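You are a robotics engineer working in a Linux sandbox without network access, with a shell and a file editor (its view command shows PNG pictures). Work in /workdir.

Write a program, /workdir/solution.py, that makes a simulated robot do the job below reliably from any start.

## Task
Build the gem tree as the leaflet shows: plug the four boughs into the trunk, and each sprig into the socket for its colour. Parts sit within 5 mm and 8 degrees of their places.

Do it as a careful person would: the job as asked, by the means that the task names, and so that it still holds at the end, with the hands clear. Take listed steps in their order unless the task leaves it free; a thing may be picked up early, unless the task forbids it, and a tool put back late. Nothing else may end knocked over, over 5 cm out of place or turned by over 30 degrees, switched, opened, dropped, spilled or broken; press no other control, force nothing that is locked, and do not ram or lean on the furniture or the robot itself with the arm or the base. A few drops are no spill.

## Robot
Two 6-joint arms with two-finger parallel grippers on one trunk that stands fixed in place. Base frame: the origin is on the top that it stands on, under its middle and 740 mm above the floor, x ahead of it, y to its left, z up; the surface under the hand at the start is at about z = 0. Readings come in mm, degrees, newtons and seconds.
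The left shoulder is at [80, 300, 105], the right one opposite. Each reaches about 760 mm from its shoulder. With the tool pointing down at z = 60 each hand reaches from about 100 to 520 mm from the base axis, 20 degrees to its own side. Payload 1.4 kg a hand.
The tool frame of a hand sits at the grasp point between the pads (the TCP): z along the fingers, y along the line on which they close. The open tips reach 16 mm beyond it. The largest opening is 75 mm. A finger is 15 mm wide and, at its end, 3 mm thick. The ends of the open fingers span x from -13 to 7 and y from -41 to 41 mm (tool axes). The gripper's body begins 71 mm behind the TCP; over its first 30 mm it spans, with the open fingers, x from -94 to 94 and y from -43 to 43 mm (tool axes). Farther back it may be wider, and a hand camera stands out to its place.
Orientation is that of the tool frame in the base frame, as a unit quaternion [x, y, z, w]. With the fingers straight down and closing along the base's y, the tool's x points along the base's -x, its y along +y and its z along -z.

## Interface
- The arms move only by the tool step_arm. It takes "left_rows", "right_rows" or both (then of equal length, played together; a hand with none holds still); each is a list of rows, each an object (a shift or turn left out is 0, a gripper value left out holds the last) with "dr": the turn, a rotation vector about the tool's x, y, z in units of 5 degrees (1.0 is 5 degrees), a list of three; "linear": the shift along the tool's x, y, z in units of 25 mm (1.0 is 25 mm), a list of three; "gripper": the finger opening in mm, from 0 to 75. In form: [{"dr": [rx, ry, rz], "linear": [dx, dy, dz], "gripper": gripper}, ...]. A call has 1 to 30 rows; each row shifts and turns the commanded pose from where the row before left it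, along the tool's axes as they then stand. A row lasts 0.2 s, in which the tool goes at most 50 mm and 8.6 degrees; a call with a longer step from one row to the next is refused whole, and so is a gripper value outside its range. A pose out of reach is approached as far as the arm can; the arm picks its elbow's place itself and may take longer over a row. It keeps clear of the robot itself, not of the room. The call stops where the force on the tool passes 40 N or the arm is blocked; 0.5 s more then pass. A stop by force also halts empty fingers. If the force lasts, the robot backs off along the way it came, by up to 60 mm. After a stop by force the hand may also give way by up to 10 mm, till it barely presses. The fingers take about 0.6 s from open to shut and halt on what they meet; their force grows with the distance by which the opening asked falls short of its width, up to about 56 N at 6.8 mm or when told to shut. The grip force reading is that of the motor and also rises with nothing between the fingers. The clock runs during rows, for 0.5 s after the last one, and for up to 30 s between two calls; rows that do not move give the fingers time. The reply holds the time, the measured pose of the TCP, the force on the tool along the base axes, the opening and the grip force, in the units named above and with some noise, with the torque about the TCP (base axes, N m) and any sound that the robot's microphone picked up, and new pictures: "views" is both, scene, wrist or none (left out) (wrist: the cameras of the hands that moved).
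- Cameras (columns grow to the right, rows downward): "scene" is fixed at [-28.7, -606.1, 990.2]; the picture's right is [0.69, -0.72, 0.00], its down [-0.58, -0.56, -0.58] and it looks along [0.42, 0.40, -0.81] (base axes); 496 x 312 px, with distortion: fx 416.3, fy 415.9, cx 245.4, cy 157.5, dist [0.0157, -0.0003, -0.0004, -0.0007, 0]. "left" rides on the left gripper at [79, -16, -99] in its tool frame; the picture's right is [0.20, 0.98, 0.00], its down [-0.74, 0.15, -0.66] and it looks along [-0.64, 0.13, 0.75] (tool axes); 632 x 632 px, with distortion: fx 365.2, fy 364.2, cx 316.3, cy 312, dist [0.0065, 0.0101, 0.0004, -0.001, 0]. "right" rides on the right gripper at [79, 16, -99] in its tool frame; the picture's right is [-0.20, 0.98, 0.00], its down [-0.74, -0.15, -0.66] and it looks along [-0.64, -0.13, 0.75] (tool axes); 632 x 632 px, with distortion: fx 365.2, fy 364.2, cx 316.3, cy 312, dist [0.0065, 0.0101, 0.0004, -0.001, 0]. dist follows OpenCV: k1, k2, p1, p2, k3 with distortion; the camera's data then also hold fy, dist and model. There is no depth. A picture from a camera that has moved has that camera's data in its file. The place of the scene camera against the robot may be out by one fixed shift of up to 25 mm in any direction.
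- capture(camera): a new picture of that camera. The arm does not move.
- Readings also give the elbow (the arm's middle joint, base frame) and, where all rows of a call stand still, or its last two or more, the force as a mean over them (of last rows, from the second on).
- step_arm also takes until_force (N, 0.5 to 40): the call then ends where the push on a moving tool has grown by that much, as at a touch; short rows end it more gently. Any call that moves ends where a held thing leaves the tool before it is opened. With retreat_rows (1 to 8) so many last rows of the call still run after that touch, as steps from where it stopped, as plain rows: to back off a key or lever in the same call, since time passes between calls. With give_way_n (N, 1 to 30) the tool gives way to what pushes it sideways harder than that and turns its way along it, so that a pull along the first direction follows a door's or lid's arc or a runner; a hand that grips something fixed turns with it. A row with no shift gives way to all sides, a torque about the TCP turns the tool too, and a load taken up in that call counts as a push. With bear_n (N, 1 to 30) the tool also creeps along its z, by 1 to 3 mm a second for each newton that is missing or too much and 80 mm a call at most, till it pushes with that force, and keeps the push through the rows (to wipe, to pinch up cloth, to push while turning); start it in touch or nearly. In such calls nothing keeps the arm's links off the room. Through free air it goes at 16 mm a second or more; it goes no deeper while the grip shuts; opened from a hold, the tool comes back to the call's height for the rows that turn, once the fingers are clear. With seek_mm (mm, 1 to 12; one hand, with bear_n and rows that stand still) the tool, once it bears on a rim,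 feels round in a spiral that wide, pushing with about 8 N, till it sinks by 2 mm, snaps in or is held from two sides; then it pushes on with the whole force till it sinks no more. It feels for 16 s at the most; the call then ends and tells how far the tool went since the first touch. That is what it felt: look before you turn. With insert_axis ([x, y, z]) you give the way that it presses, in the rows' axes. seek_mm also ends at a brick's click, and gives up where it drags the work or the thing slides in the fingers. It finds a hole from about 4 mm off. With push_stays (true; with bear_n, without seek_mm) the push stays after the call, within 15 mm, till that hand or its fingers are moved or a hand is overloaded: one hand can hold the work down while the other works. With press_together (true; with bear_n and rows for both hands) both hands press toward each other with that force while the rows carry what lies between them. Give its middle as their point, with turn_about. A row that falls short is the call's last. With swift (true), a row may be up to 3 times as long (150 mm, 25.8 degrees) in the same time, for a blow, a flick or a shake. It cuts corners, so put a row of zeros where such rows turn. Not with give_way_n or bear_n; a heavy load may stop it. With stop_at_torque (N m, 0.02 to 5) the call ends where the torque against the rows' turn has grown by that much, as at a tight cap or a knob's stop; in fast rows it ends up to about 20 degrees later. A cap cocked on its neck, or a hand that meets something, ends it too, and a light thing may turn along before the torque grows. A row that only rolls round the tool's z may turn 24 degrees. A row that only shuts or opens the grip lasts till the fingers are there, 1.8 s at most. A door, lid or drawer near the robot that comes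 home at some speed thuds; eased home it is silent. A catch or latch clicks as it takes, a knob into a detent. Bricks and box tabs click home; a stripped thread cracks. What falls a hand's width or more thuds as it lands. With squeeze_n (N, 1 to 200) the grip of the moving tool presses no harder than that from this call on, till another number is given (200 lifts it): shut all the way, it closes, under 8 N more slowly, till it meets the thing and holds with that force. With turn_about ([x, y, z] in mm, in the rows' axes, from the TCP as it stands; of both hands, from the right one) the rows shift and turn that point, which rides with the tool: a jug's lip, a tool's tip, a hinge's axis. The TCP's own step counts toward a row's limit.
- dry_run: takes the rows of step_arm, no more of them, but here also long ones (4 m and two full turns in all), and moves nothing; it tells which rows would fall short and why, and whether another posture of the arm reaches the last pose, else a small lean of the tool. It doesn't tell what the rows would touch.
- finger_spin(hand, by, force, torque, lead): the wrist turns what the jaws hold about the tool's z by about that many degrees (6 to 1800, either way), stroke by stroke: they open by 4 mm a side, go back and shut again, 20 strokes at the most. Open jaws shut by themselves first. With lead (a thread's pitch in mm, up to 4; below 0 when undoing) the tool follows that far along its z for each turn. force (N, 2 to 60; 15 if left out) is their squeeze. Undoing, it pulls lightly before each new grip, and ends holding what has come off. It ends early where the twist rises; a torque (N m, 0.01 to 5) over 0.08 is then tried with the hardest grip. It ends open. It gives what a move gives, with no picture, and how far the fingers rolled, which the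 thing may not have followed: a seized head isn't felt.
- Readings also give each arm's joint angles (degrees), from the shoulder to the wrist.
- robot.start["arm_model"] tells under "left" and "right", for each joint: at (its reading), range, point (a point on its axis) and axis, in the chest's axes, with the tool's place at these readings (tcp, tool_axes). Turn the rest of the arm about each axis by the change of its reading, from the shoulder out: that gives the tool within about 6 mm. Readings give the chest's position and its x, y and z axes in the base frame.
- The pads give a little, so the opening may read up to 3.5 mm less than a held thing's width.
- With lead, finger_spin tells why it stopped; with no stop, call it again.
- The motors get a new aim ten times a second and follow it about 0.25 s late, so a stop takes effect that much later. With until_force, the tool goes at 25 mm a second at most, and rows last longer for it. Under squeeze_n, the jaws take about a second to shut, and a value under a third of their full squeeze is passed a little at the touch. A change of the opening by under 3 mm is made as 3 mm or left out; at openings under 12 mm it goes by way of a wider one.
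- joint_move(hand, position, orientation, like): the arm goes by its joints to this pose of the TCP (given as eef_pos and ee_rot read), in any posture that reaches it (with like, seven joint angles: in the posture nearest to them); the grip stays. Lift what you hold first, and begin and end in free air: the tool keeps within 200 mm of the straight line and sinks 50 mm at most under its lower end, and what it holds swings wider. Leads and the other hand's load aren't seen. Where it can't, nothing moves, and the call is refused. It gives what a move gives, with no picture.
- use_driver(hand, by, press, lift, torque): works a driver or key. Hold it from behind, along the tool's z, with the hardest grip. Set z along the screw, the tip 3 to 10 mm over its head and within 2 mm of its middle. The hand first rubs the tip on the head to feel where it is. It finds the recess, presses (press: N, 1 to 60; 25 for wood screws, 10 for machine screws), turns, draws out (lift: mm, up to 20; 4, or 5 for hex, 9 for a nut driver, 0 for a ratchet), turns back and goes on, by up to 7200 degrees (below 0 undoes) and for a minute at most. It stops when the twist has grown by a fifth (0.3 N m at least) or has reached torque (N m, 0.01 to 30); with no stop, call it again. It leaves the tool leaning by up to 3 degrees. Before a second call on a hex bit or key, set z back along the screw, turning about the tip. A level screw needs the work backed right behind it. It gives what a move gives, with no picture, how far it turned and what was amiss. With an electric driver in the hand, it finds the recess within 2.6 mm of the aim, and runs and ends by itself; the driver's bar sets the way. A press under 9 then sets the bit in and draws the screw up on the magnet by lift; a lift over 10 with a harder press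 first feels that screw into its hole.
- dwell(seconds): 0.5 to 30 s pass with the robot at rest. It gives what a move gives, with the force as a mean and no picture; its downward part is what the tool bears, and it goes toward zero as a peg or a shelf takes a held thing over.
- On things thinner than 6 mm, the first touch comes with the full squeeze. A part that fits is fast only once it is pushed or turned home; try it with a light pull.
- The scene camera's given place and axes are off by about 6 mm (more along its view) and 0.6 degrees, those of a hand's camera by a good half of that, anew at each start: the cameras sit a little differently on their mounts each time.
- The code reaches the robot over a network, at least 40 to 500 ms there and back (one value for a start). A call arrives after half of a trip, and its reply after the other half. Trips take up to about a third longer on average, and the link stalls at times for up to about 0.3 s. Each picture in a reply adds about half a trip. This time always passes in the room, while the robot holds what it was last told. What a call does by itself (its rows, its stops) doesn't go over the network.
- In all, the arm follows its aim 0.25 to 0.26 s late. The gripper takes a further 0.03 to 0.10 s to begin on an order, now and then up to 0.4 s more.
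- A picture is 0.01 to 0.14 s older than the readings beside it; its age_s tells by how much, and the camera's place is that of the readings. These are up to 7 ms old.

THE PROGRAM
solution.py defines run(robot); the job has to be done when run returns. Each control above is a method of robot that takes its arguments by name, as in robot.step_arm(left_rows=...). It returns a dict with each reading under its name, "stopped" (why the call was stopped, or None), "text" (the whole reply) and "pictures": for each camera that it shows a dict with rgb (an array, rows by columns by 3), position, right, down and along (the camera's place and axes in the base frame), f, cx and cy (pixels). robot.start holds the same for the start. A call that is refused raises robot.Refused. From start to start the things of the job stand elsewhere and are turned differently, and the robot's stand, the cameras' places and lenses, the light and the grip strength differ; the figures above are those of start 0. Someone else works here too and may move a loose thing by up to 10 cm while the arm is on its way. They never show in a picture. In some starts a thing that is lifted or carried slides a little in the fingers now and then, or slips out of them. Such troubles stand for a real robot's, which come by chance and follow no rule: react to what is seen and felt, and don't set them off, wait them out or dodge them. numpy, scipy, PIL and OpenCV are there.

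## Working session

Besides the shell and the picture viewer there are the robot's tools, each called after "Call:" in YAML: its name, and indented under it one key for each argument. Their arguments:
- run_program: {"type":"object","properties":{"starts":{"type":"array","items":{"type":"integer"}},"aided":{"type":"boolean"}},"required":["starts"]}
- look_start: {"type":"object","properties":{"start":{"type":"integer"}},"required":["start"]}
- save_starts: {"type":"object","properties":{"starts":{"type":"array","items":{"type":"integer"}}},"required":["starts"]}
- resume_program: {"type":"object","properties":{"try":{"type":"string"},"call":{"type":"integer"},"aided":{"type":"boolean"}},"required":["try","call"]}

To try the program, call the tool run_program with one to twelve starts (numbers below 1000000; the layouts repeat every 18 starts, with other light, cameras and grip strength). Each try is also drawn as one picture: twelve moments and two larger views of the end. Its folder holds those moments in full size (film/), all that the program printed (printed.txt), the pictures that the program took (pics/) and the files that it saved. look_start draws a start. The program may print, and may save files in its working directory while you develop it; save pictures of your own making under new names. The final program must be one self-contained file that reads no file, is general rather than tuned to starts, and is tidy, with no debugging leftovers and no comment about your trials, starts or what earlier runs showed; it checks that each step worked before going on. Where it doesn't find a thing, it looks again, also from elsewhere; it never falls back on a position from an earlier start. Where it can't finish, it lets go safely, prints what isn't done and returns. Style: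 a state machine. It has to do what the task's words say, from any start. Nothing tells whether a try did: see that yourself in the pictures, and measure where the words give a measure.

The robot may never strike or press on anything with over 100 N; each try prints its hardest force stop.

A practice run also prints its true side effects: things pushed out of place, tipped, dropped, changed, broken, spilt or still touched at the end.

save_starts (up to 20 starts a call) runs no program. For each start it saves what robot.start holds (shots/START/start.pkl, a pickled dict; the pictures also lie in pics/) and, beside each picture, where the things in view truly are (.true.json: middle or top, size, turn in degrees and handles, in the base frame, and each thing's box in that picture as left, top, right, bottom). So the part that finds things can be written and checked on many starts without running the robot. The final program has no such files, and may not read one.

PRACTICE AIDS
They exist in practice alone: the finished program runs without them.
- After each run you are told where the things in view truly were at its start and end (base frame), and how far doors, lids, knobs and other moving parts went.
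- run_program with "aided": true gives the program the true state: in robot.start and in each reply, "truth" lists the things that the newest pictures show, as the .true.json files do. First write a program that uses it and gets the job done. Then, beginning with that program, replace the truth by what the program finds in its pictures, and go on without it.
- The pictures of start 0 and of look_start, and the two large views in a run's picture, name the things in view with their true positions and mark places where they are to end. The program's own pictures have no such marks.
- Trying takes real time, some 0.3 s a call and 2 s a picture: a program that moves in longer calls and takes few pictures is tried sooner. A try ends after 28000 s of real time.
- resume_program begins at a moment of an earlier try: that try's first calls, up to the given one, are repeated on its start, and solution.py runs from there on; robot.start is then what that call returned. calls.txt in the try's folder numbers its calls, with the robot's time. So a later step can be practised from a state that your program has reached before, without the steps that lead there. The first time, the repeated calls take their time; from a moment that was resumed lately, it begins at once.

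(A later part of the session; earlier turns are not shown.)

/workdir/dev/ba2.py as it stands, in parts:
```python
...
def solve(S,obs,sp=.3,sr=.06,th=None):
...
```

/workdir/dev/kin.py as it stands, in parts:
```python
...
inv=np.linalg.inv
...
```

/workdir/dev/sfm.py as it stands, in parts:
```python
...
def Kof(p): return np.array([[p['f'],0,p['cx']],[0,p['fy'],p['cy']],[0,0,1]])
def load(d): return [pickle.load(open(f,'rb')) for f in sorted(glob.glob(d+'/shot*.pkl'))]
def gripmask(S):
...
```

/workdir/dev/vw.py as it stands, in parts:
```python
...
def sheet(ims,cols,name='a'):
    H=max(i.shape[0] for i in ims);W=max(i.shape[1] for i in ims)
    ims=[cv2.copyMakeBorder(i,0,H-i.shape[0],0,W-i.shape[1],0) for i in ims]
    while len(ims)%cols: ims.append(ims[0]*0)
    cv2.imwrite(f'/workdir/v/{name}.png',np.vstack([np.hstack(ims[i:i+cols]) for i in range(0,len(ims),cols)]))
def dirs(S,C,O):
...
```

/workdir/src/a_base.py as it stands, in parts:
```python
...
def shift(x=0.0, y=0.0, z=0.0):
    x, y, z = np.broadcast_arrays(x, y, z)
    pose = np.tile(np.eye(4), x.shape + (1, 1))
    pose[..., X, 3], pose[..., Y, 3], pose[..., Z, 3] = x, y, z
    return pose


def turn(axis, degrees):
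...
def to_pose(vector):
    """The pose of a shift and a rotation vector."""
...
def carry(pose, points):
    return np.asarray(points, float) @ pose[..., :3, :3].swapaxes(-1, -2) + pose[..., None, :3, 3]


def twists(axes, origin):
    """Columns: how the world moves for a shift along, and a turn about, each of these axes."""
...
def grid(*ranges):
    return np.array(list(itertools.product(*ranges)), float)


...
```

View /workdir/v/a.png

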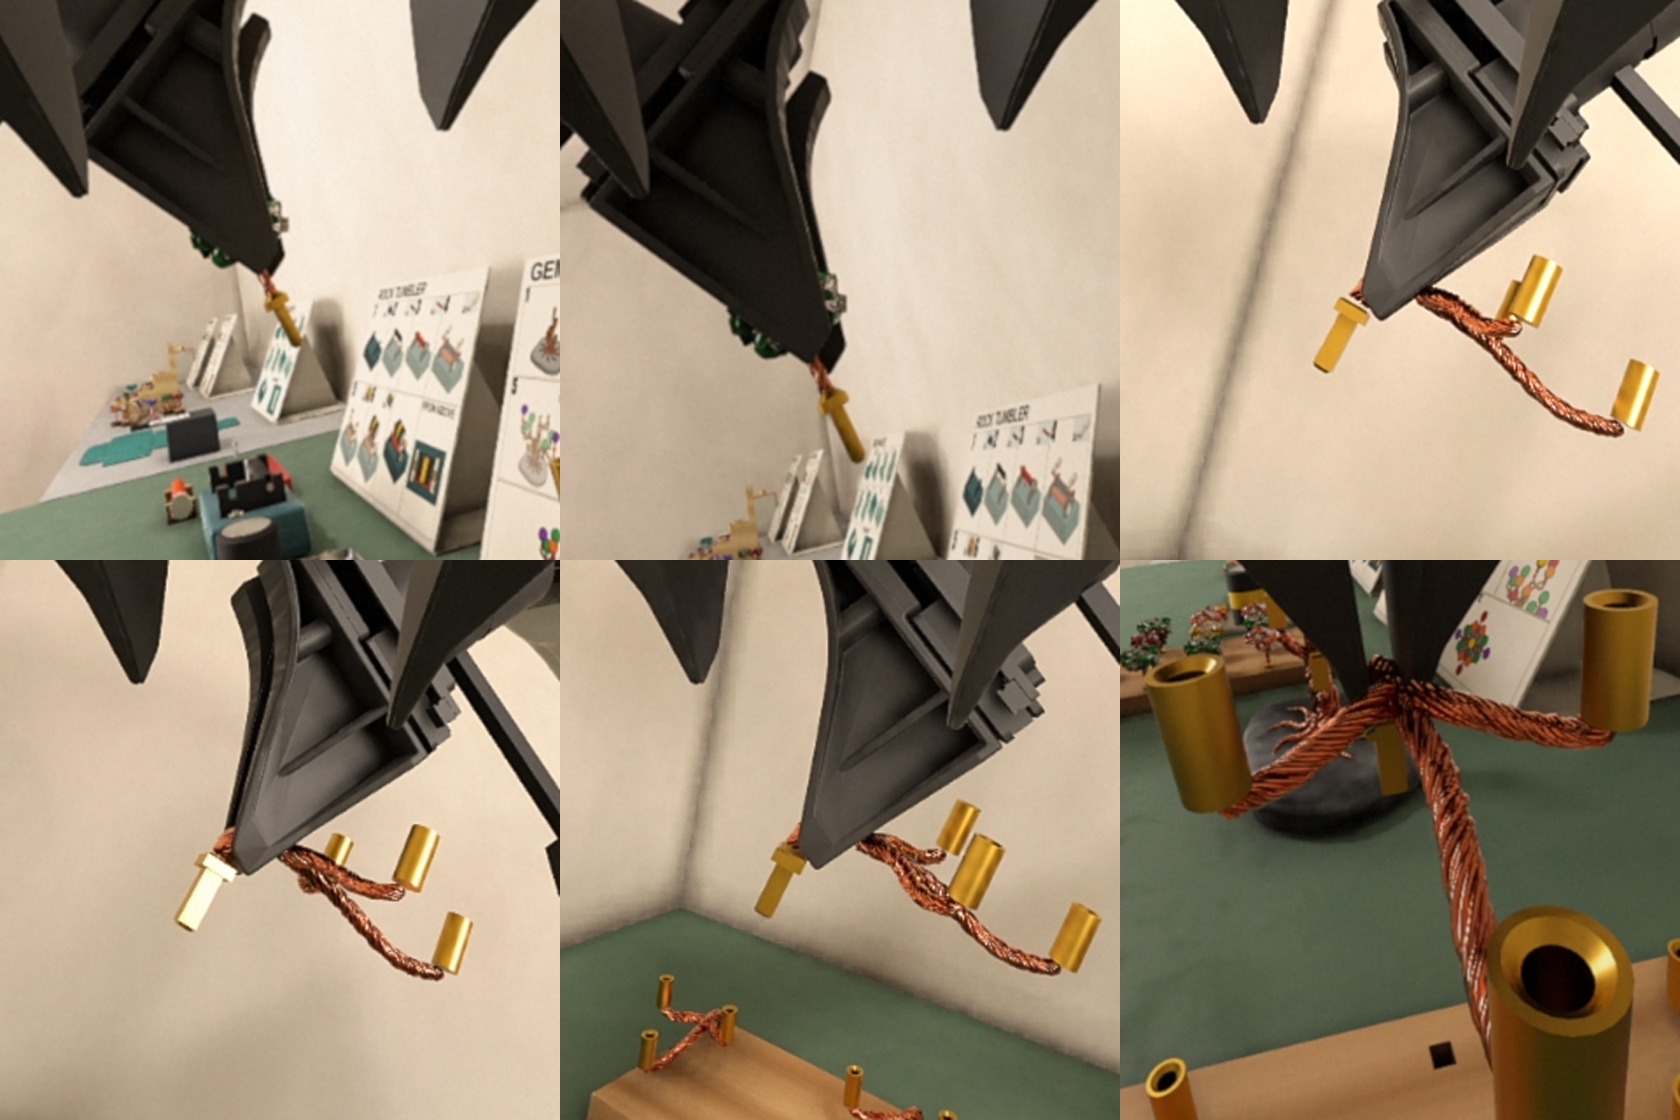

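```bash
cd /workdir/src; cat > b_parts.py <<'E'


# ---------------------------------------------------------------- solid models of the parts and the hand

BRASS, COPPER, WOOD, DARK, TABLE, GREEN, PURPLE, ORANGE, RED, YELLOW, OTHER = range(11)
GEMS = {GREEN: "green", PURPLE: "purple", ORANGE: "orange", RED: "red", YELLOW: "yellow"}

CUP = np.array([5.0, 20.0])                       # radius, height
SOCKET = np.array([6.0, 26.0])                    # half width, height
SQUARE_PEG = np.array([3.2, 20.0])                # half width, length
SQUARE_COLLAR = np.array([5.5, 3.0])
ROUND_PEG = np.array([2.4, 16.0])
ROUND_COLLAR = np.array([5.0, 2.0, 2.8, 4.5])     # radius and height of its rim, then of its cone
BALL = np.array([20.0, 15.0, 31.0])               # radius, half height, height of its middle over the collar

# A bough's frame lies under its collar, x toward its tip.  Limbs are rows of x, y, z and radius.
BOUGH_CUPS = {"long": np.array([[55.0, 32, 54], [100, 0, 42]]),
              "short": np.array([[38.0, 31, 55], [82, 0, 44]])}
MAIN_LIMB = {"long": np.array([[0.0, 0, 5, 4], [4, 0, 16, 4], [14, 0, 22, 4], [30, 0, 24, 4], [55, 0, 18, 3.7],
                               [85, 0, 14, 3.2], [99, 0, 19, 2.5]]),
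             "short": np.array([[0.0, 0, 5, 4], [4, 0, 16, 4], [13, 0, 22, 4], [25, 0, 24, 4], [45, 0, 20, 3.7],
                                [68, 0, 16, 3.2], [81, 0, 21, 2.5]])}
SIDE_LIMB = {"long": np.array([[30.0, 0, 24, 3.3], [40, 14, 25, 3.3], [50, 27, 27, 3], [55, 32, 32, 2.3]]),
             "short": np.array([[24.0, 0, 24, 3.3], [30, 14, 25, 3.3], [36, 26, 27, 3], [38, 31, 33, 2.3]])}

TRUNK_SOCKETS = np.array([[23.0, 0, 97], [0, 23, 142]])
TRUNK_TOP = np.array([0.0, 0, 200])
TRUNK_STEM = np.array([[0.0, 0, 36, 9], [0, 0, 70, 8], [0, 0, 110, 6.5], [0, 0, 150, 4.5], [0, 0, 178, 3]])
TRUNK_ARMS = np.array([[[4.0, 0, 50, 4], [17, 0, 58, 4], [23, 0, 69, 3]],
                       [[0.0, 4, 95, 4], [0, 17, 103, 4], [0, 23, 114, 3]]])
STONE = np.array([86.0, 66.0, 30.0])

BOARD_TOP = np.array([22.0, 22.0])
BOARD_HALF = np.array([[170.0, 57.0], [150.0, 88.0]])     # the boughs' board, the sprigs' board
BOUGH_HOLES = np.array([[-123.0, 42], [-41, -38], [41, 42], [123, -38]])
SPRIG_PITCH = np.array([61.0, 60.0])
SPRIG_HOLES = [(i, j) for i in range(-2, 3) for j in range(-1, 2) if i * j != -2]

# One finger in tool axes, y counted outward from its pad: the blade, then the root.
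FINGER = np.array([[[5.0, 0, 15.7], [5, 2.3, 15.7], [-5, 0, 15.7], [-5, 2.3, 15.7], [6, 8, -11], [-17, 7, -11],
                    [6, 0, -11], [-17, 0, -11]],
                   [[6.0, 0, -11], [6, 8, -11], [-17, 0, -11], [-17, 7, -11], [8, 0, -47], [8, 26, -47],
                    [-55, 0, -47], [-50, 14, -47]],
                   [[8.0, 0, -47], [8, 26, -47], [-55, 0, -47], [-50, 14, -47], [0, 0, -69], [-8, 26, -69],
                    [-88, 0, -67], [-88, 14, -67]]])


def piece(points, material, sigma):
    """A convex piece of a thing; sigma tells how true its outline is (mm), None if it is not to be matched."""
    return SimpleNamespace(points=np.asarray(points, float), material=material, sigma=sigma)


def lathe(profile, at=(0, 0, 0), sides=20):
    """Points of a solid whose profile is a list of radius and height."""
    angles = (np.arange(sides) + 0.5) * 2 * np.pi / sides
    grow = np.sqrt(2) if sides == 4 else 1
    return np.array([[r * grow * np.cos(a), r * grow * np.sin(a), z] for r, z in profile for a in angles]) + at


def tube(size, top, sides=20):
    return lathe([(size[0], 0), (size[0], -size[1])], top, sides)


def peg(size, sides=20):
    return lathe([(size[0], 0), (size[0], 0.8 - size[1]), (size[0] - 0.7, -size[1])], sides=sides)


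def oval(radius, height):
    return [(radius * np.cos(a), height * np.sin(a)) for a in np.radians([-72, -45, -15, 15, 45, 72])]


def limb(rows, sigma):
    sphere = lathe(oval(1, 1), sides=8)
    return [piece(np.vstack([a[:3] + a[3] * sphere, b[:3] + b[3] * sphere]), COPPER, sigma)
            for a, b in zip(rows, rows[1:])]


def box(low, high):
    return grid(*zip(low, high))


def bough_cups(kind):
    side, tip = BOUGH_CUPS[kind]
    return np.array([side, side * [1, -1, 1], tip])


def bough_shape(kind):
    """The pieces of a bough; as in a sprig, the peg comes first."""
    return ([piece(peg(SQUARE_PEG, 4), BRASS, 0.1), piece(tube(SQUARE_COLLAR, (0, 0, SQUARE_COLLAR[1]), 4), BRASS, 0.15)]
            + [piece(tube(CUP, top), BRASS, 0.1) for top in bough_cups(kind)]
            + limb(MAIN_LIMB[kind], 0.7) + limb(SIDE_LIMB[kind], 0.7) + limb(SIDE_LIMB[kind] * [1, -1, 1, 1], 0.7))


def sprig_shape(colour):
    rim, rim_top, cone, cone_top = ROUND_COLLAR
    return [piece(peg(ROUND_PEG), BRASS, 0.1), piece(lathe([(rim, 0), (rim, rim_top), (cone, cone_top)]), BRASS, 0.12),
            piece(lathe([(2.4, cone_top), (2.4, BALL[2] - BALL[1] + 2)], sides=10), COPPER, 0.6),
            piece(lathe(oval(*BALL[:2]), (0, 0, BALL[2]), 14), colour, 3.0)]


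def trunk_shape():
    stone = lathe([(0.9, 0), (1, 0.3), (0.9, 0.75), (0.55, 1)]) * STONE
    pieces = [piece(stone, DARK, 8.0), piece(tube(CUP, TRUNK_TOP), BRASS, 0.1)] + limb(TRUNK_STEM, 2.5)
    for side in (1, -1):
        pieces += [piece(tube(SOCKET, top * [side, side, 1], 4), BRASS, 0.1) for top in TRUNK_SOCKETS]
        for arm in TRUNK_ARMS:
            pieces += limb(arm * [side, side, 1, 1], 1.5)
    return pieces


def board_shape(index):
    rim = [corner for side in (1, -1) for t in np.linspace(-1, 1, 17) for corner in ((t, side), (side, t))]
    return [piece([[*(BOARD_HALF[index] * xy), z] for xy in rim for z in (0, BOARD_TOP[index])], WOOD, 0.5)]


def hand_shape(opening):
    """The fingers, the blades first, and the gripper's body, in tool axes."""
    fingers = [piece((part + [0, opening / 2, 0]) * [1, side, 1], DARK, 0.25 if k == 0 else None)
               for k, part in enumerate(FINGER) for side in (1, -1)]
    half = max(opening / 2 + 26, 43)
    return fingers + [piece(box((-88, -half, -82), (3, half, -67)), DARK, None),
                      piece(box((-88, -43, -110), (3, 43, -82)), DARK, None)]
E
cat > c_see.py <<'E'


# ---------------------------------------------------------------- pictures

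TINT_RANGE = np.array([[-2.0, 3.0], [-2.0, 3.0], [-2.5, 3.0]])
TINT_BINS = 96


def tints(rgb):
    """Log red over green, log green over blue and log brightness, all against the gripper's grey."""
    grey = np.median(rgb[540:620:2, 220:420:2].reshape(-1, 3), 0) + 4
    balance = np.array([1.0, 1.0, 1.0]) * grey.mean() / grey
    r, g, b = cv2.split(np.log((cv2.GaussianBlur(rgb.astype(np.float32), (0, 0), 0.7) + 4) * balance.astype(np.float32)))
    return np.dstack([r - g, g - b, np.maximum(r, g) - np.float32(np.log(100))])


def material_maps(rgb):
    u, v, l = cv2.split(tints(rgb))
    s = lambda x, w: 1 / (1 + np.exp(-np.clip(x / w, -30, 30)))
    maps = np.zeros((11,) + u.shape, np.float32)
    maps[BRASS] = s(v - .66, .06) * s(u + .1, .05) * s(.62 * v - u, .05)
    maps[COPPER] = s(u - .42, .04) * s(u - .75 * v, .05) * s(v - .05, .05)
    maps[WOOD] = s(.42 - u, .03) * s(u - .14, .03) * s(.66 - v, .05) * s(v - .22, .04)
    maps[DARK] = s(.11 - abs(u), .03) * s(.15 - abs(v), .03) * s(.2 - l, .1)
    maps[TABLE] = s(-.12 - u, .03) * s(u + .5, .05)
    maps[GREEN] = s(-.5 - u, .05)
    maps[PURPLE] = s(-.3 - v, .05) * s(u, .05)
    maps[ORANGE] = s(u - .6, .05) * s(v - .5, .05)
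    maps[RED] = s(u - .8, .05) * s(.25 - v, .05)
    maps[YELLOW] = s(v - 1, .05) * s(.25 - u, .05)
    return maps


class View:
    """A hand camera's picture without distortion, with a map of each material's likelihood."""

    def __init__(self, picture):
        self.focal = np.array([picture["f"], picture["fy"]])
        self.centre = np.array([picture["cx"], picture["cy"]])
        lens = np.array([[self.focal[0], 0, self.centre[0]], [0, self.focal[1], self.centre[1]], [0, 0, 1]])
        self.size = np.array(picture["rgb"].shape[1::-1])
        warp = cv2.initUndistortRectifyMap(lens, np.array(picture["dist"], float), None, lens, tuple(self.size), cv2.CV_32FC1)
        self.rgb = cv2.remap(np.ascontiguousarray(picture["rgb"], np.uint8), *warp, cv2.INTER_CUBIC,
                             borderMode=cv2.BORDER_REPLICATE)
        self.maps = material_maps(self.rgb)
        for gem in GEMS:
            self.maps[gem] = np.minimum(cv2.GaussianBlur(self.maps[gem], (0, 0), 3) * 3, 1)
        self.blurred = {0: self.maps}

    def project(self, points):
        """Pixels of points given in the camera's axes."""
        return points[..., :2] / np.maximum(points[..., 2:], 1) * self.focal + self.centre

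    def inside(self, pixels, margin=0):
        return ((pixels >= margin) & (pixels <= self.size - 1 - margin)).all(-1)

    def at(self, image, pixels):
        cells = np.clip(np.rint(pixels), 0, self.size - 1).astype(int)
        return image[cells[..., 1], cells[..., 0]]

    def material(self, materials, pixels, blur=0):
        """How likely the materials are at the pixels, which are a table of places."""
        if blur not in self.blurred:
            self.blurred[blur] = np.array([np.minimum(1.5 * cv2.GaussianBlur(m, (0, 0), blur), 1) for m in self.maps])
        pixels = np.clip(pixels, 0, self.size - 1).astype(np.float32)
        rows = pixels[..., 1] + (materials * self.size[1]).astype(np.float32)
        return cv2.remap(self.blurred[blur].reshape(-1, self.size[0]), pixels[..., 0], rows, cv2.INTER_LINEAR)


class Sketch:
    """Things drawn as a camera should see them, and points along their visible outlines."""

    def __init__(self, view, camera, things):
        self.view, self.pieces = view, []
        self.ids = np.zeros(view.size[::-1], np.uint16)
        drawn, to_camera = [], inv(camera)
        for index, (pose, shape) in enumerate(things):
            pose = to_camera @ pose
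            for number, part in shape:
                points = carry(pose, part.points)
                near = np.flatnonzero(points[:, Z] > 12)
                pixels = view.project(points[near]).astype(np.float32)
                if len(near) < 4 or (pixels.max(0) < 0).any() or (pixels.min(0) > view.size).any():
                    continue
                hull = cv2.convexHull(pixels, returnPoints=False)[:, 0]
                is_ground = part.material == WOOD or (part.material == DARK and np.ptp(part.points[:, Y]) > 130)
                depth = norm(points.mean(0)) + 2000 * is_ground
                drawn.append((depth, index, number, part, near[hull], points[near[hull]], pixels[hull]))
        drawn.sort(key=lambda item: -item[0])
        for k, item in enumerate(drawn):
            cv2.fillConvexPoly(self.ids, np.rint(item[-1] * 8).astype(np.int32), k + 1, shift=3)
        self.owners = np.array([-1] + [item[1] for item in drawn])
        self.numbers = np.array([-1] + [item[2] for item in drawn])
        self.materials = np.array([OTHER] + [item[3].material for item in drawn])
        self.sigmas = np.array([0] + [item[3].sigma or 0 for item in drawn])
        self.trace([item[4:] for item in drawn])

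    def trace(self, outlines):
        """Sets points along the outlines and keeps those that lie against another material."""
        view = self.view
        ids = np.repeat(np.arange(len(outlines)) + 1, [len(item[0]) for item in outlines])
        corners, points, pixels = (np.concatenate(column) for column in zip(*outlines))
        following = np.where(np.roll(ids, -1) == ids, np.arange(len(ids)) + 1, np.searchsorted(ids, ids))
        sides = pixels[following] - pixels
        lengths = norm(sides, axis=1) + 1e-6
        spacing = np.maximum(np.bincount(ids, lengths) / 150, np.where(self.sigmas > 0.3, 5, 2.5))
        counts = lengths / spacing[ids] * (self.sigmas[ids] > 0)
        ends = np.cumsum(counts)
        marks = np.arange(0.5, ends[-1])
        side = np.searchsorted(ends, marks)
        share = 1 - (ends[side] - marks) / counts[side]
        places = points[side] + share[:, None] * (points[following[side]] - points[side])
        spots, own = view.project(places), ids[side]
        normals = sides[side, ::-1] * [1, -1] / lengths[side, None]
        inner, outer = view.at(self.ids, spots - 1.5 * normals), view.at(self.ids, spots + 2.5 * normals)
        keep = view.inside(spots, 5) & (inner == own) & (outer < own) & (self.materials[outer] != self.materials[own])
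        self.piece, self.points, self.pixels, self.normals = own[keep], places[keep], spots[keep], normals[keep]
        self.between = corners[side][keep], corners[following[side]][keep], share[keep]
        self.material, self.owner = self.materials[self.piece], self.owners[self.piece]
        self.scale = view.focal[0] / self.points[:, Z]

    def find_edges(self, reach):
        """For each outline point, how far out the picture's edge lies (px) and whether there is one."""
        view = self.view
        steps = np.arange(-reach - 3, reach + 4)
        lines = (self.pixels[:, None] + steps[:, None] * self.normals[:, None]).astype(np.float32)
        likely = view.material(self.material[:, None], lines)
        band = (likely[:, :-2] + likely[:, 1:-1] + likely[:, 2:]) / 3
        drop = band[:, :-4] - band[:, 4:]
        colours = cv2.remap(view.rgb, lines[..., 0], lines[..., 1], cv2.INTER_LINEAR).astype(np.float32)
        slope = norm(colours[:, 4:-2] - colours[:, 2:-4], axis=2)
        rough = (self.material == COPPER) | (self.material >= GREEN)
        slope = np.where(rough[:, None], np.maximum(drop, 0), slope) + 1e-6
        merit = np.maximum(drop, 0) * np.sqrt(slope) * np.exp(-0.5 * (steps[3:-3] / reach) ** 2)
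        rows, best = np.arange(len(merit)), merit.argmax(1)
        found = (drop[rows, best] > 0.3) & (best > 0) & (best < 2 * reach)
        window = np.clip(best[:, None] + np.arange(-2, 3), 0, 2 * reach)
        weights = np.take_along_axis(slope, window, 1)
        weights = np.maximum(weights - 0.4 * weights.max(1, keepdims=True), 0)
        return (weights * window).sum(1) / weights.sum(1) - reach, found

    def pixel_moves(self, camera):
        """How each outline point moves in the picture for a twist of its thing against the camera."""
        rays = np.zeros((len(self.points), 2, 3))
        rays[:, 0, 0] = rays[:, 1, 1] = 1
        rays[:, :, 2] = -self.points[:, :2] / self.points[:, 2:]
        along = self.scale[:, None, None] * rays @ camera[:3, :3].T
        return np.concatenate([along, np.radians(np.cross(carry(camera, self.points)[:, None], along))], 2)
E
cat > ../dev/lib.py <<'E'
import glob,pickle,sys,time
for _f in sorted(glob.glob('/workdir/src/[a-z]_*.py')): exec(compile(open(_f).read(),_f,'exec'),globals())
np.set_printoptions(precision=2,suppress=True,linewidth=170)
def load(d): return [pickle.load(open(f,'rb')) for f in sorted(glob.glob(d+'/shot*.pkl'))]
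def sheet(ims,cols,name='a'):
    H=max(i.shape[0] for i in ims);W=max(i.shape[1] for i in ims)
    ims=[cv2.copyMakeBorder(i,0,H-i.shape[0],0,W-i.shape[1],0) for i in ims]
    while len(ims)%cols: ims.append(ims[0]*0)
    cv2.imwrite(f'/workdir/v/{name}.png',np.vstack([np.hstack(ims[i:i+cols]) for i in range(0,len(ims),cols)]))
def draw(sk,crop=None,size=800,label='',reach=0):
    x0,y0,w=crop or (0,0,632);k=size/w
    im=cv2.warpAffine(sk.view.rgb[:,:,::-1],np.array([[-k,0,size-1+k*x0],[0,-k,size-1+k*y0]]),(size,size),flags=cv2.INTER_CUBIC)
    col=[(255,255,0)]*len(sk.pixels)
    if reach and len(sk.pixels):
        r,f=sk.find_edges(reach);col=[(0,255,0) if a and abs(b)<1 else (0,255,255) if a else (255,0,255) for a,b in zip(f,r)]
    for p,c in zip(sk.pixels,col):
        q=size-1-k*(p-[x0,y0]);cv2.circle(im,(int(q[0]*8),int(q[1]*8)),7,c,-1,cv2.LINE_AA,3)
    cv2.putText(im,label,(5,18),0,.55,(0,255,255),1);return im
E
cd ../dev; cat > fit.py <<'E'
from lib import *
import kin
S=load('../runs/005_start12');C,_,_,th=pickle.load(open('../runs/005_start12/ba2.pkl','rb'))
V=[View(s['pic']) for s in S]
MOUNT={h:CAMERA[h]@to_pose(th[24*(h=='left')+18:][:6]) for h in SIDE}
COL={(-2,-1):ORANGE,(-2,0):PURPLE,(-1,-1):GREEN,(-1,0):RED,(-1,1):GREEN,(0,-1):GREEN,(0,0):YELLOW,(0,1):ORANGE,(1,-1):ORANGE,(1,0):GREEN,(1,1):ORANGE,(2,0):RED,(2,1):PURPLE}
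PO={'trunk':np.array([389.5,10.5,-2.5,0,0,-91.]),'bb':np.array([358,-291,-2.5,0,0,-3.]),'sb':np.array([280,255.5,-2.5,0,0,3.]),'b':np.tile([0,0,0,0,3.,0],(4,1))}
def things(a):
    h=S[a]['hand'];B=to_pose(PO['bb']);P=to_pose(PO['sb']);out=[(to_pose(PO['trunk']),list(enumerate(trunk_shape()))),(B,list(enumerate(board_shape(0)))),(P,list(enumerate(board_shape(1))))]
    for k in range(4): out.append((B@shift(*BOUGH_HOLES[k],BOARD_TOP[0])@turn(Z,90 if k%2 else -90)@to_pose(PO['b'][k]),list(enumerate(bough_shape('short' if k%2 else 'long')))[1:]))
    for ij in SPRIG_HOLES: out.append((P@shift(*(SPRIG_PITCH*ij),BOARD_TOP[1]),list(enumerate(sprig_shape(COL[ij])))[1:]))
    out.append((C[a]@inv(MOUNT[h]),list(enumerate(hand_shape(S[a][h+'_opening'])))))
    return out
if __name__=='__main__':
    t=time.time();sheet([draw(Sketch(V[a],C[a],things(a)),size=632,label=str(a)) for a in (7,14,21,54,58,62)],3);print(time.time()-t)
E
python3 fit.py
```

```text
0.24109911918640137
```

View /workdir/v/a.png

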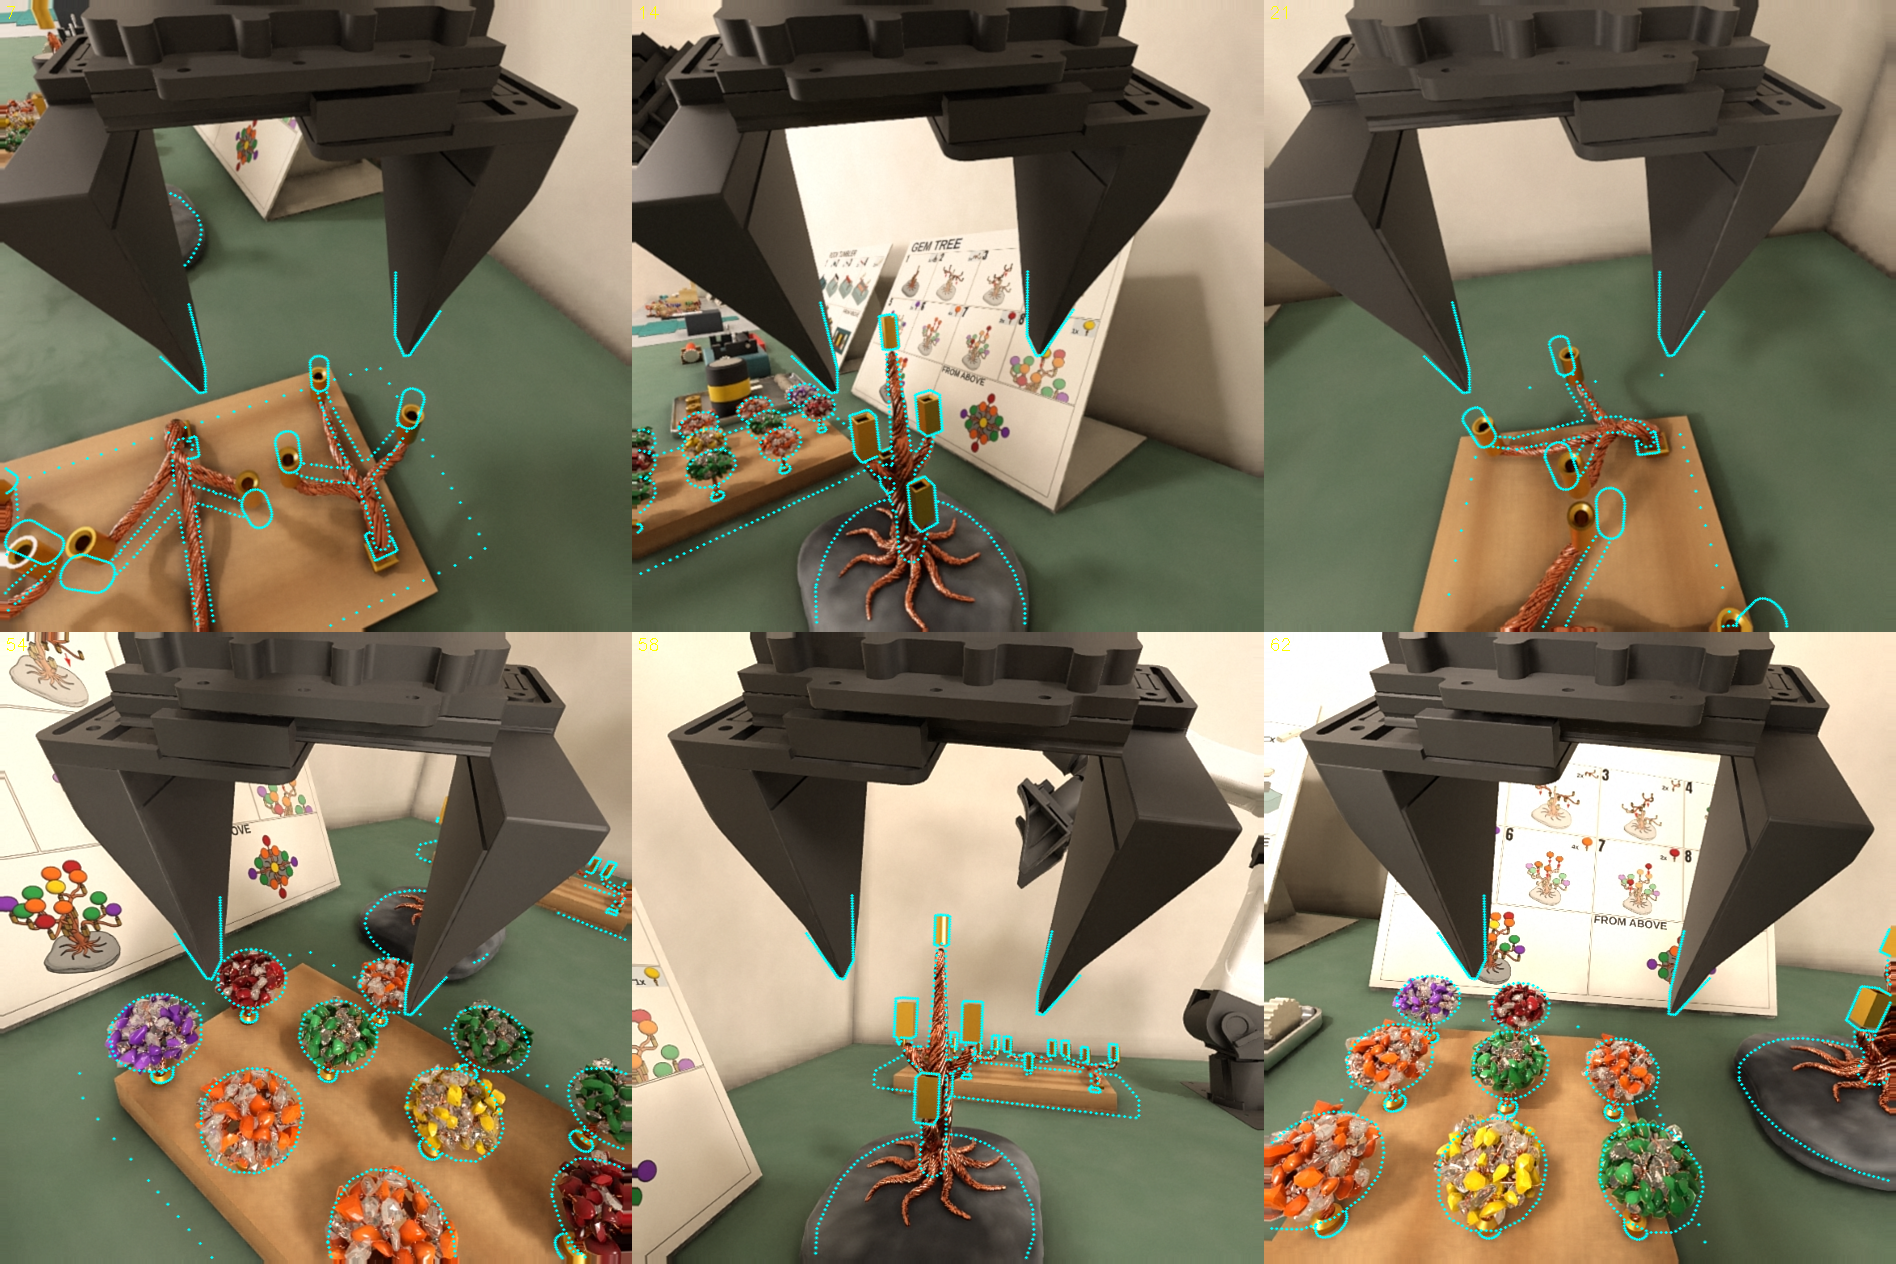

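```bash
cd /workdir/dev; cat >> fit.py <<'E'
def verts(th):
    return {(i,n):carry(T,p.points) for i,(T,sh) in enumerate(th) for n,p in sh}
def flat(th):
    v=verts(th);off={};o=0
    for k in v: off[k]=o;o+=len(v[k])
    return np.vstack(list(v.values())),off
def fit(params,reaches,views,use=lambda sk:True,cams=False,things=things,V=V,C=C,quiet=False):
    P=[(a,i,s) for a,idx,s in params for i in ([tuple(j) for j in np.argwhere(np.ones(a.shape))] if idx is None else idx)]
    x0=np.array([a[i] for a,i,s in P]);sig=np.array([s for a,i,s in P])
    for reach in reaches:
        base,off=flat(things(views[0])[:-1]);D=[]
        for a,i,s in P:
            a[i]+=.01;D.append((flat(things(views[0])[:-1])[0]-base)/.01);a[i]-=.01
        D=np.array(D);H=np.diag(1/sig**2);g=(x0-np.array([a[i] for a,i,s in P]))/sig**2;stat=[]
        for v in views:
            th=things(v);sk=Sketch(V[v],C[v],th);r,f=sk.find_edges(reach);f&=(sk.owner<len(th)-1)&use(sk)&(sk.points[:,2]<450)
            if f.sum()<5: continue
            o=np.array([off.get((a,b),0) for a,b in zip(sk.owner,sk.numbers[sk.piece])]);ia,ib,t=sk.between
            M=np.einsum('ni,nij->nj',sk.normals,sk.pixel_moves(C[v]))[f];r=r[f];t=t[f]
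            J=np.einsum('nk,pnk->np',M[:,:3],D[:,(o+ia)[f]]*(1-t[:,None])+D[:,(o+ib)[f]]*t[:,None])
            s=np.hypot(np.hypot(sk.sigmas[sk.piece]*sk.scale,.35)[f],(reach-2)*.4);w=1/s**2/(1+(r/s/1.5)**2)/4
            Hv=J.T@(w[:,None]*J);gv=J.T@(w*r)
            if cams:
                A=-M@twists(C[v][:3,:3],C[v][:3,3]);Hc=A.T@(w[:,None]*A)+np.diag(1/np.array([.3]*3+[.08]*3)**2);B=J.T@(w[:,None]*A);gc=A.T@(w*r)
                Hv-=B@inv(Hc)@B.T;gv-=B@inv(Hc)@gc;C[v]=C[v]@to_pose(inv(Hc)@gc*.7)
            H+=Hv;g+=gv;stat+=list(r[sk.material[f]==BRASS])
        d=np.linalg.solve(H,g)
        for (a,i,s),dd in zip(P,d): a[i]+=dd
        if not quiet: print(reach,len(stat),round(np.median(np.abs(stat)),3),round(np.median(stat),3),round(abs(d).max(),2))
    return np.sqrt(np.diag(inv(H)))
NAMES='CUP SOCKET SQUARE_PEG SQUARE_COLLAR ROUND_PEG ROUND_COLLAR BALL BOUGH_CUPS MAIN_LIMB SIDE_LIMB TRUNK_SOCKETS TRUNK_TOP TRUNK_STEM TRUNK_ARMS STONE BOARD_TOP BOARD_HALF BOUGH_HOLES SPRIG_PITCH FINGER PO'.split()
def save(): pickle.dump(({n:globals()[n] for n in NAMES},C),open('fit.pkl','wb'))
def restore():
    d,c=pickle.load(open('fit.pkl','rb'));C[:]=c
    for n,v in d.items():
        if isinstance(v,dict):
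            for k in v: globals()[n][k][...]=v[k]
        else: globals()[n][...]=v
def show(names):
    for n in names.split(): print(n,str(globals()[n]).replace('\n',' ').replace('array','').replace('  ',' ').replace('  ',' '))
E
cat > t.py <<'E'
from fit import *
BOARD_HALF[:]=[[150,60],[140,72]];BOUGH_HOLES[:]=[[-123,47],[-41,-42],[41,47],[123,-42]];BOARD_TOP[:]=20
all_=list(range(84))
pa=[(PO['trunk'],None,3),(PO['bb'],[0,1,5],5),(PO['sb'],[0,1,5],5),(BOARD_HALF,None,20),(BOUGH_HOLES,None,8),(PO['b'],[(k,j) for k in range(4) for j in(3,4,5)],1),(BOARD_TOP,None,3),(STONE,None,9)]
fit(pa,[25,25,20,15,10,10,8],all_[::2]);show('PO BOARD_HALF BOUGH_HOLES BOARD_TOP STONE');save()
sheet([draw(Sketch(V[a],C[a],things(a)),(0,0,632),size=632,label=str(a))[200:] for a in (7,14,21,54,58,62)],3)
E
time python3 t.py
```

```text
25 10736 2.913 -1.313 7.93
25 10986 1.478 -0.716 2.26
20 10923 1.333 -0.614 0.47
15 10896 1.265 -0.552 0.45
10 10775 1.183 -0.487 0.53
10 10778 1.162 -0.452 0.18
8 10651 1.109 -0.397 0.21
PO {'trunk': ([386.98, 10.67, -2.69, -0.73, 0.81, -91.32]), 'bb': ([ 356.08, -289.21, -2.5 , 0. , 0. , -2.67]), 'sb': ([279.75, 257.27, -2.5 , 0. , 0. , 2.85]), 'b': ([[ 0. , 0. , 0. , 0.03, 2.53, -0.9 ],  [ 0. , 0. , 0. , 1. , 4.33, -0.25],  [ 0. , 0. , 0. , 1.21, 4.79, -0.8 ],  [ 0. , 0. , 0. , -0.81, 6.26, 0.36]])}
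BOARD_HALF [[141.11 66.88] [136.11 73.95]]
BOUGH_HOLES [[-121.22 51.67] [ -41.23 -45. ] [ 42.92 51.88] [ 123.06 -46.67]]
BOARD_TOP [21.23 24.2 ]
STONE [92.46 73.53 36.68]
real	0m12.252s
user	0m15.904s
sys	0m1.170s
```

View /workdir/v/a.png

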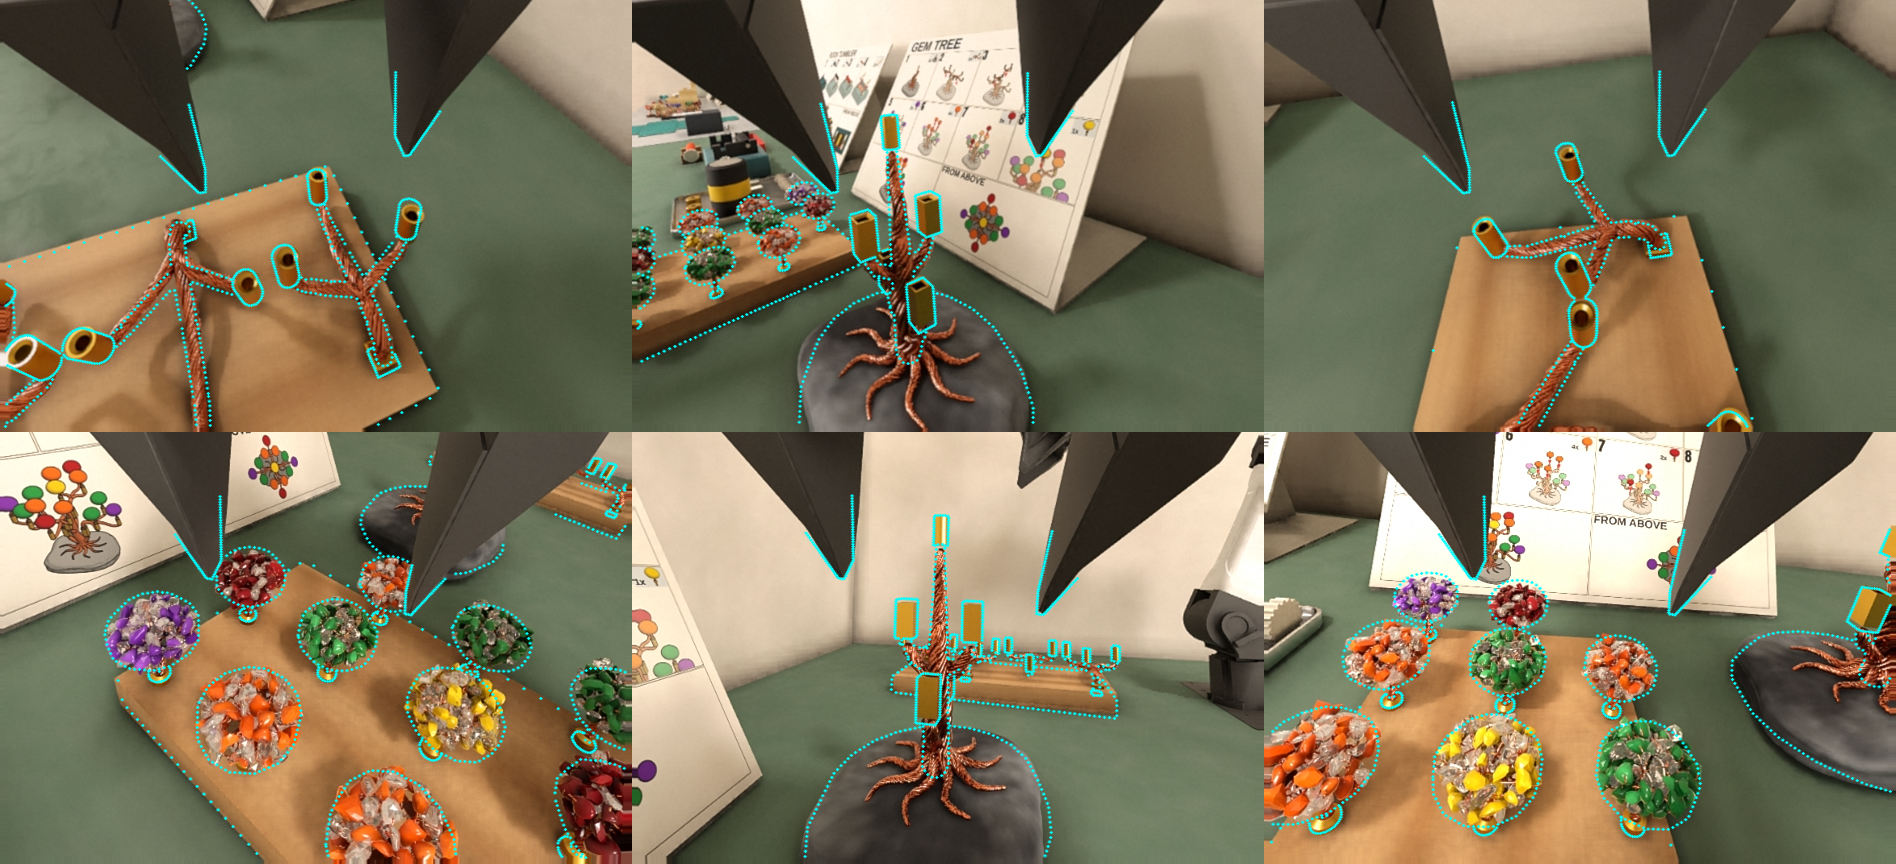

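```bash
cd /workdir/dev; cat > t.py <<'E'
from fit import *
restore()
PO['b'][:,4]=3
all_=list(range(84))
xz=lambda n,cols:[(i,j) for i in range(n) for j in cols]
pa=[(PO['trunk'],None,3),(PO['bb'],None,3),(PO['sb'],None,3),(BOARD_HALF,None,20),(BOUGH_HOLES,None,8),(PO['b'],[(k,j) for k in range(4) for j in(3,4,5)],1),(BOARD_TOP,None,3),(STONE,None,9),
 (CUP,None,1),(SOCKET,None,1),(SQUARE_COLLAR,None,1),(ROUND_COLLAR,None,1),(BALL,None,2),(TRUNK_SOCKETS,None,2),(TRUNK_TOP,None,2),(SPRIG_PITCH,None,1),(TRUNK_STEM,xz(5,[3]),1),(TRUNK_ARMS,[(a,i,j) for a in(0,1) for i in range(3) for j in (a,2,3)],1.5)]
for k in('long','short'): pa+=[(BOUGH_CUPS[k],None,3),(MAIN_LIMB[k],xz(7,[0,2]),2),(MAIN_LIMB[k],xz(7,[3]),.5),(SIDE_LIMB[k],xz(4,[0,1,2]),2),(SIDE_LIMB[k],xz(4,[3]),.5)]
fit(pa,[10,8,6,5],all_);fit(pa,[4,4,3,3,3],all_,cams=True);show(' '.join(n for n in NAMES if n!='FINGER'));save()
sheet([draw(Sketch(V[a],C[a],things(a)),c,size=632,label=str(a),reach=3) for a,c in ((7,(200,30,260)),(14,(240,90,260)),(21,(220,40,280)),(54,(250,40,280)),(29,(230,0,300)),(62,(250,0,300)))],3)
E
time python3 t.py
```

```text
10 21483 1.613 -0.516 5.37
8 21831 0.69 0.154 1.46
6 21877 0.586 0.075 1.31
5 21767 0.527 0.024 0.89
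4 21494 0.482 0.004 1.53
4 21521 0.428 -0.012 0.97
3 21234 0.388 -0.01 0.41
3 21225 0.375 -0.018 0.41
3 21196 0.365 -0.028 0.54
CUP [ 4.98 20.12]
SOCKET [ 5.94 23.85]
SQUARE_PEG [ 3.2 20. ]
SQUARE_COLLAR [5.83 4.18]
ROUND_PEG [ 2.4 16. ]
ROUND_COLLAR [4.57 2.85 0.25 6.31]
BALL [19.52 9.96 33.86]
BOUGH_CUPS {'long': ([[53.39, 31.87, 46.08],  [99.32, -0.07, 36.69]]), 'short': ([[37.86, 30.87, 47.63],  [82.62, 0.03, 37.56]])}
MAIN_LIMB {'long': ([[ 0.58, 0. , 8.29, 4.69],  [ 3.41, 0. , 15.61, 4.36],  [12.09, 0. , 20. , 4.65],  [31.75, 0. , 21.51, 3.04],  [53.24, 0. , 18.63, 1.89],  [83.42, 0. , 8.39, 3.55],  [99.23, 0. , 13.61, 2.81]]), 'short': ([[-0.04, 0. , 8.07, 3.93],  [ 0.77, 0. , 12.79, 3.8 ],  [10.4 , 0. , 19.92, 4.38],  [23.46, 0. , 19.59, 3.46],  [44.29, 0. , 12.84, 3.47],  [65.17, 0. , 10.14, 3.22],  [81.53, 0. , 14.14, 2.57]])}
SIDE_LIMB {'long': ([[26.64, -0.01, 22.82, 3.56],  [39.7 , 18.44, 20.23, 3.02],  [46.84, 26.67, 19.53, 1.98],  [58.04, 35.02, 25.83, 2.49]]), 'short': ([[19.18, -1.43, 19.63, 3.08],  [27.39, 10.18, 22.69, 2.79],  [32.89, 25.05, 20.24, 2.31],  [38.89, 34.92, 28.6 , 1.75]])}
TRUNK_SOCKETS [[ 22.89 0.18 100.91] [ -0.16 22.89 142.73]]
TRUNK_TOP [ 0.06 -0.13 202.68]
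TRUNK_STEM [[ 0.  0. 36.  7.01] [ 0.  0. 70.  8.96] [ 0.  0. 110.  6.86] [ 0.  0. 150.  2.88] [ 0.  0. 178.  1.87]]
TRUNK_ARMS [[[ 4.05 0. 49.94 4.16] [ 15.36 0. 60.14 4.9 ] [ 20.97 0. 68.72 3.75]] [[ 0.  5.2 93.42 3.98] [ 0. 16.09 102.98 4.16] [ 0. 21.88 111.92 2.85]]]
STONE [92.93 74.75 40.06]
BOARD_TOP [24.14 21.46]
BOARD_HALF [[140.34 65.65] [137.5 74.53]]
BOUGH_HOLES [[-122.27 49. ] [ -40.62 -44.46] [ 41.05 49.07] [ 122.62 -44.43]]
SPRIG_PITCH [60.9 59.59]
PO {'trunk': ([385.84, 10.69, -5.34, -1.12, 1.11, -91.39]), 'bb': ([ 354.98, -288.61, -0.51, -0.02, 1.35, -2.95]), 'sb': ([279.17, 256.52, 0.36, -0.12, 1.4 , 3.25]), 'b': ([[ 0. , 0. , 0. , 0.07, 3.74, 0.02],  [ 0. , 0. , 0. , 0.11, 3.15, 0.05],  [ 0. , 0. , 0. , -0.12, 3.68, 0.02],  [ 0. , 0. , 0. , 0.11, 3.08, -0.08]])}
real	0m38.341s
user	0m53.344s
sys	0m1.430s
```

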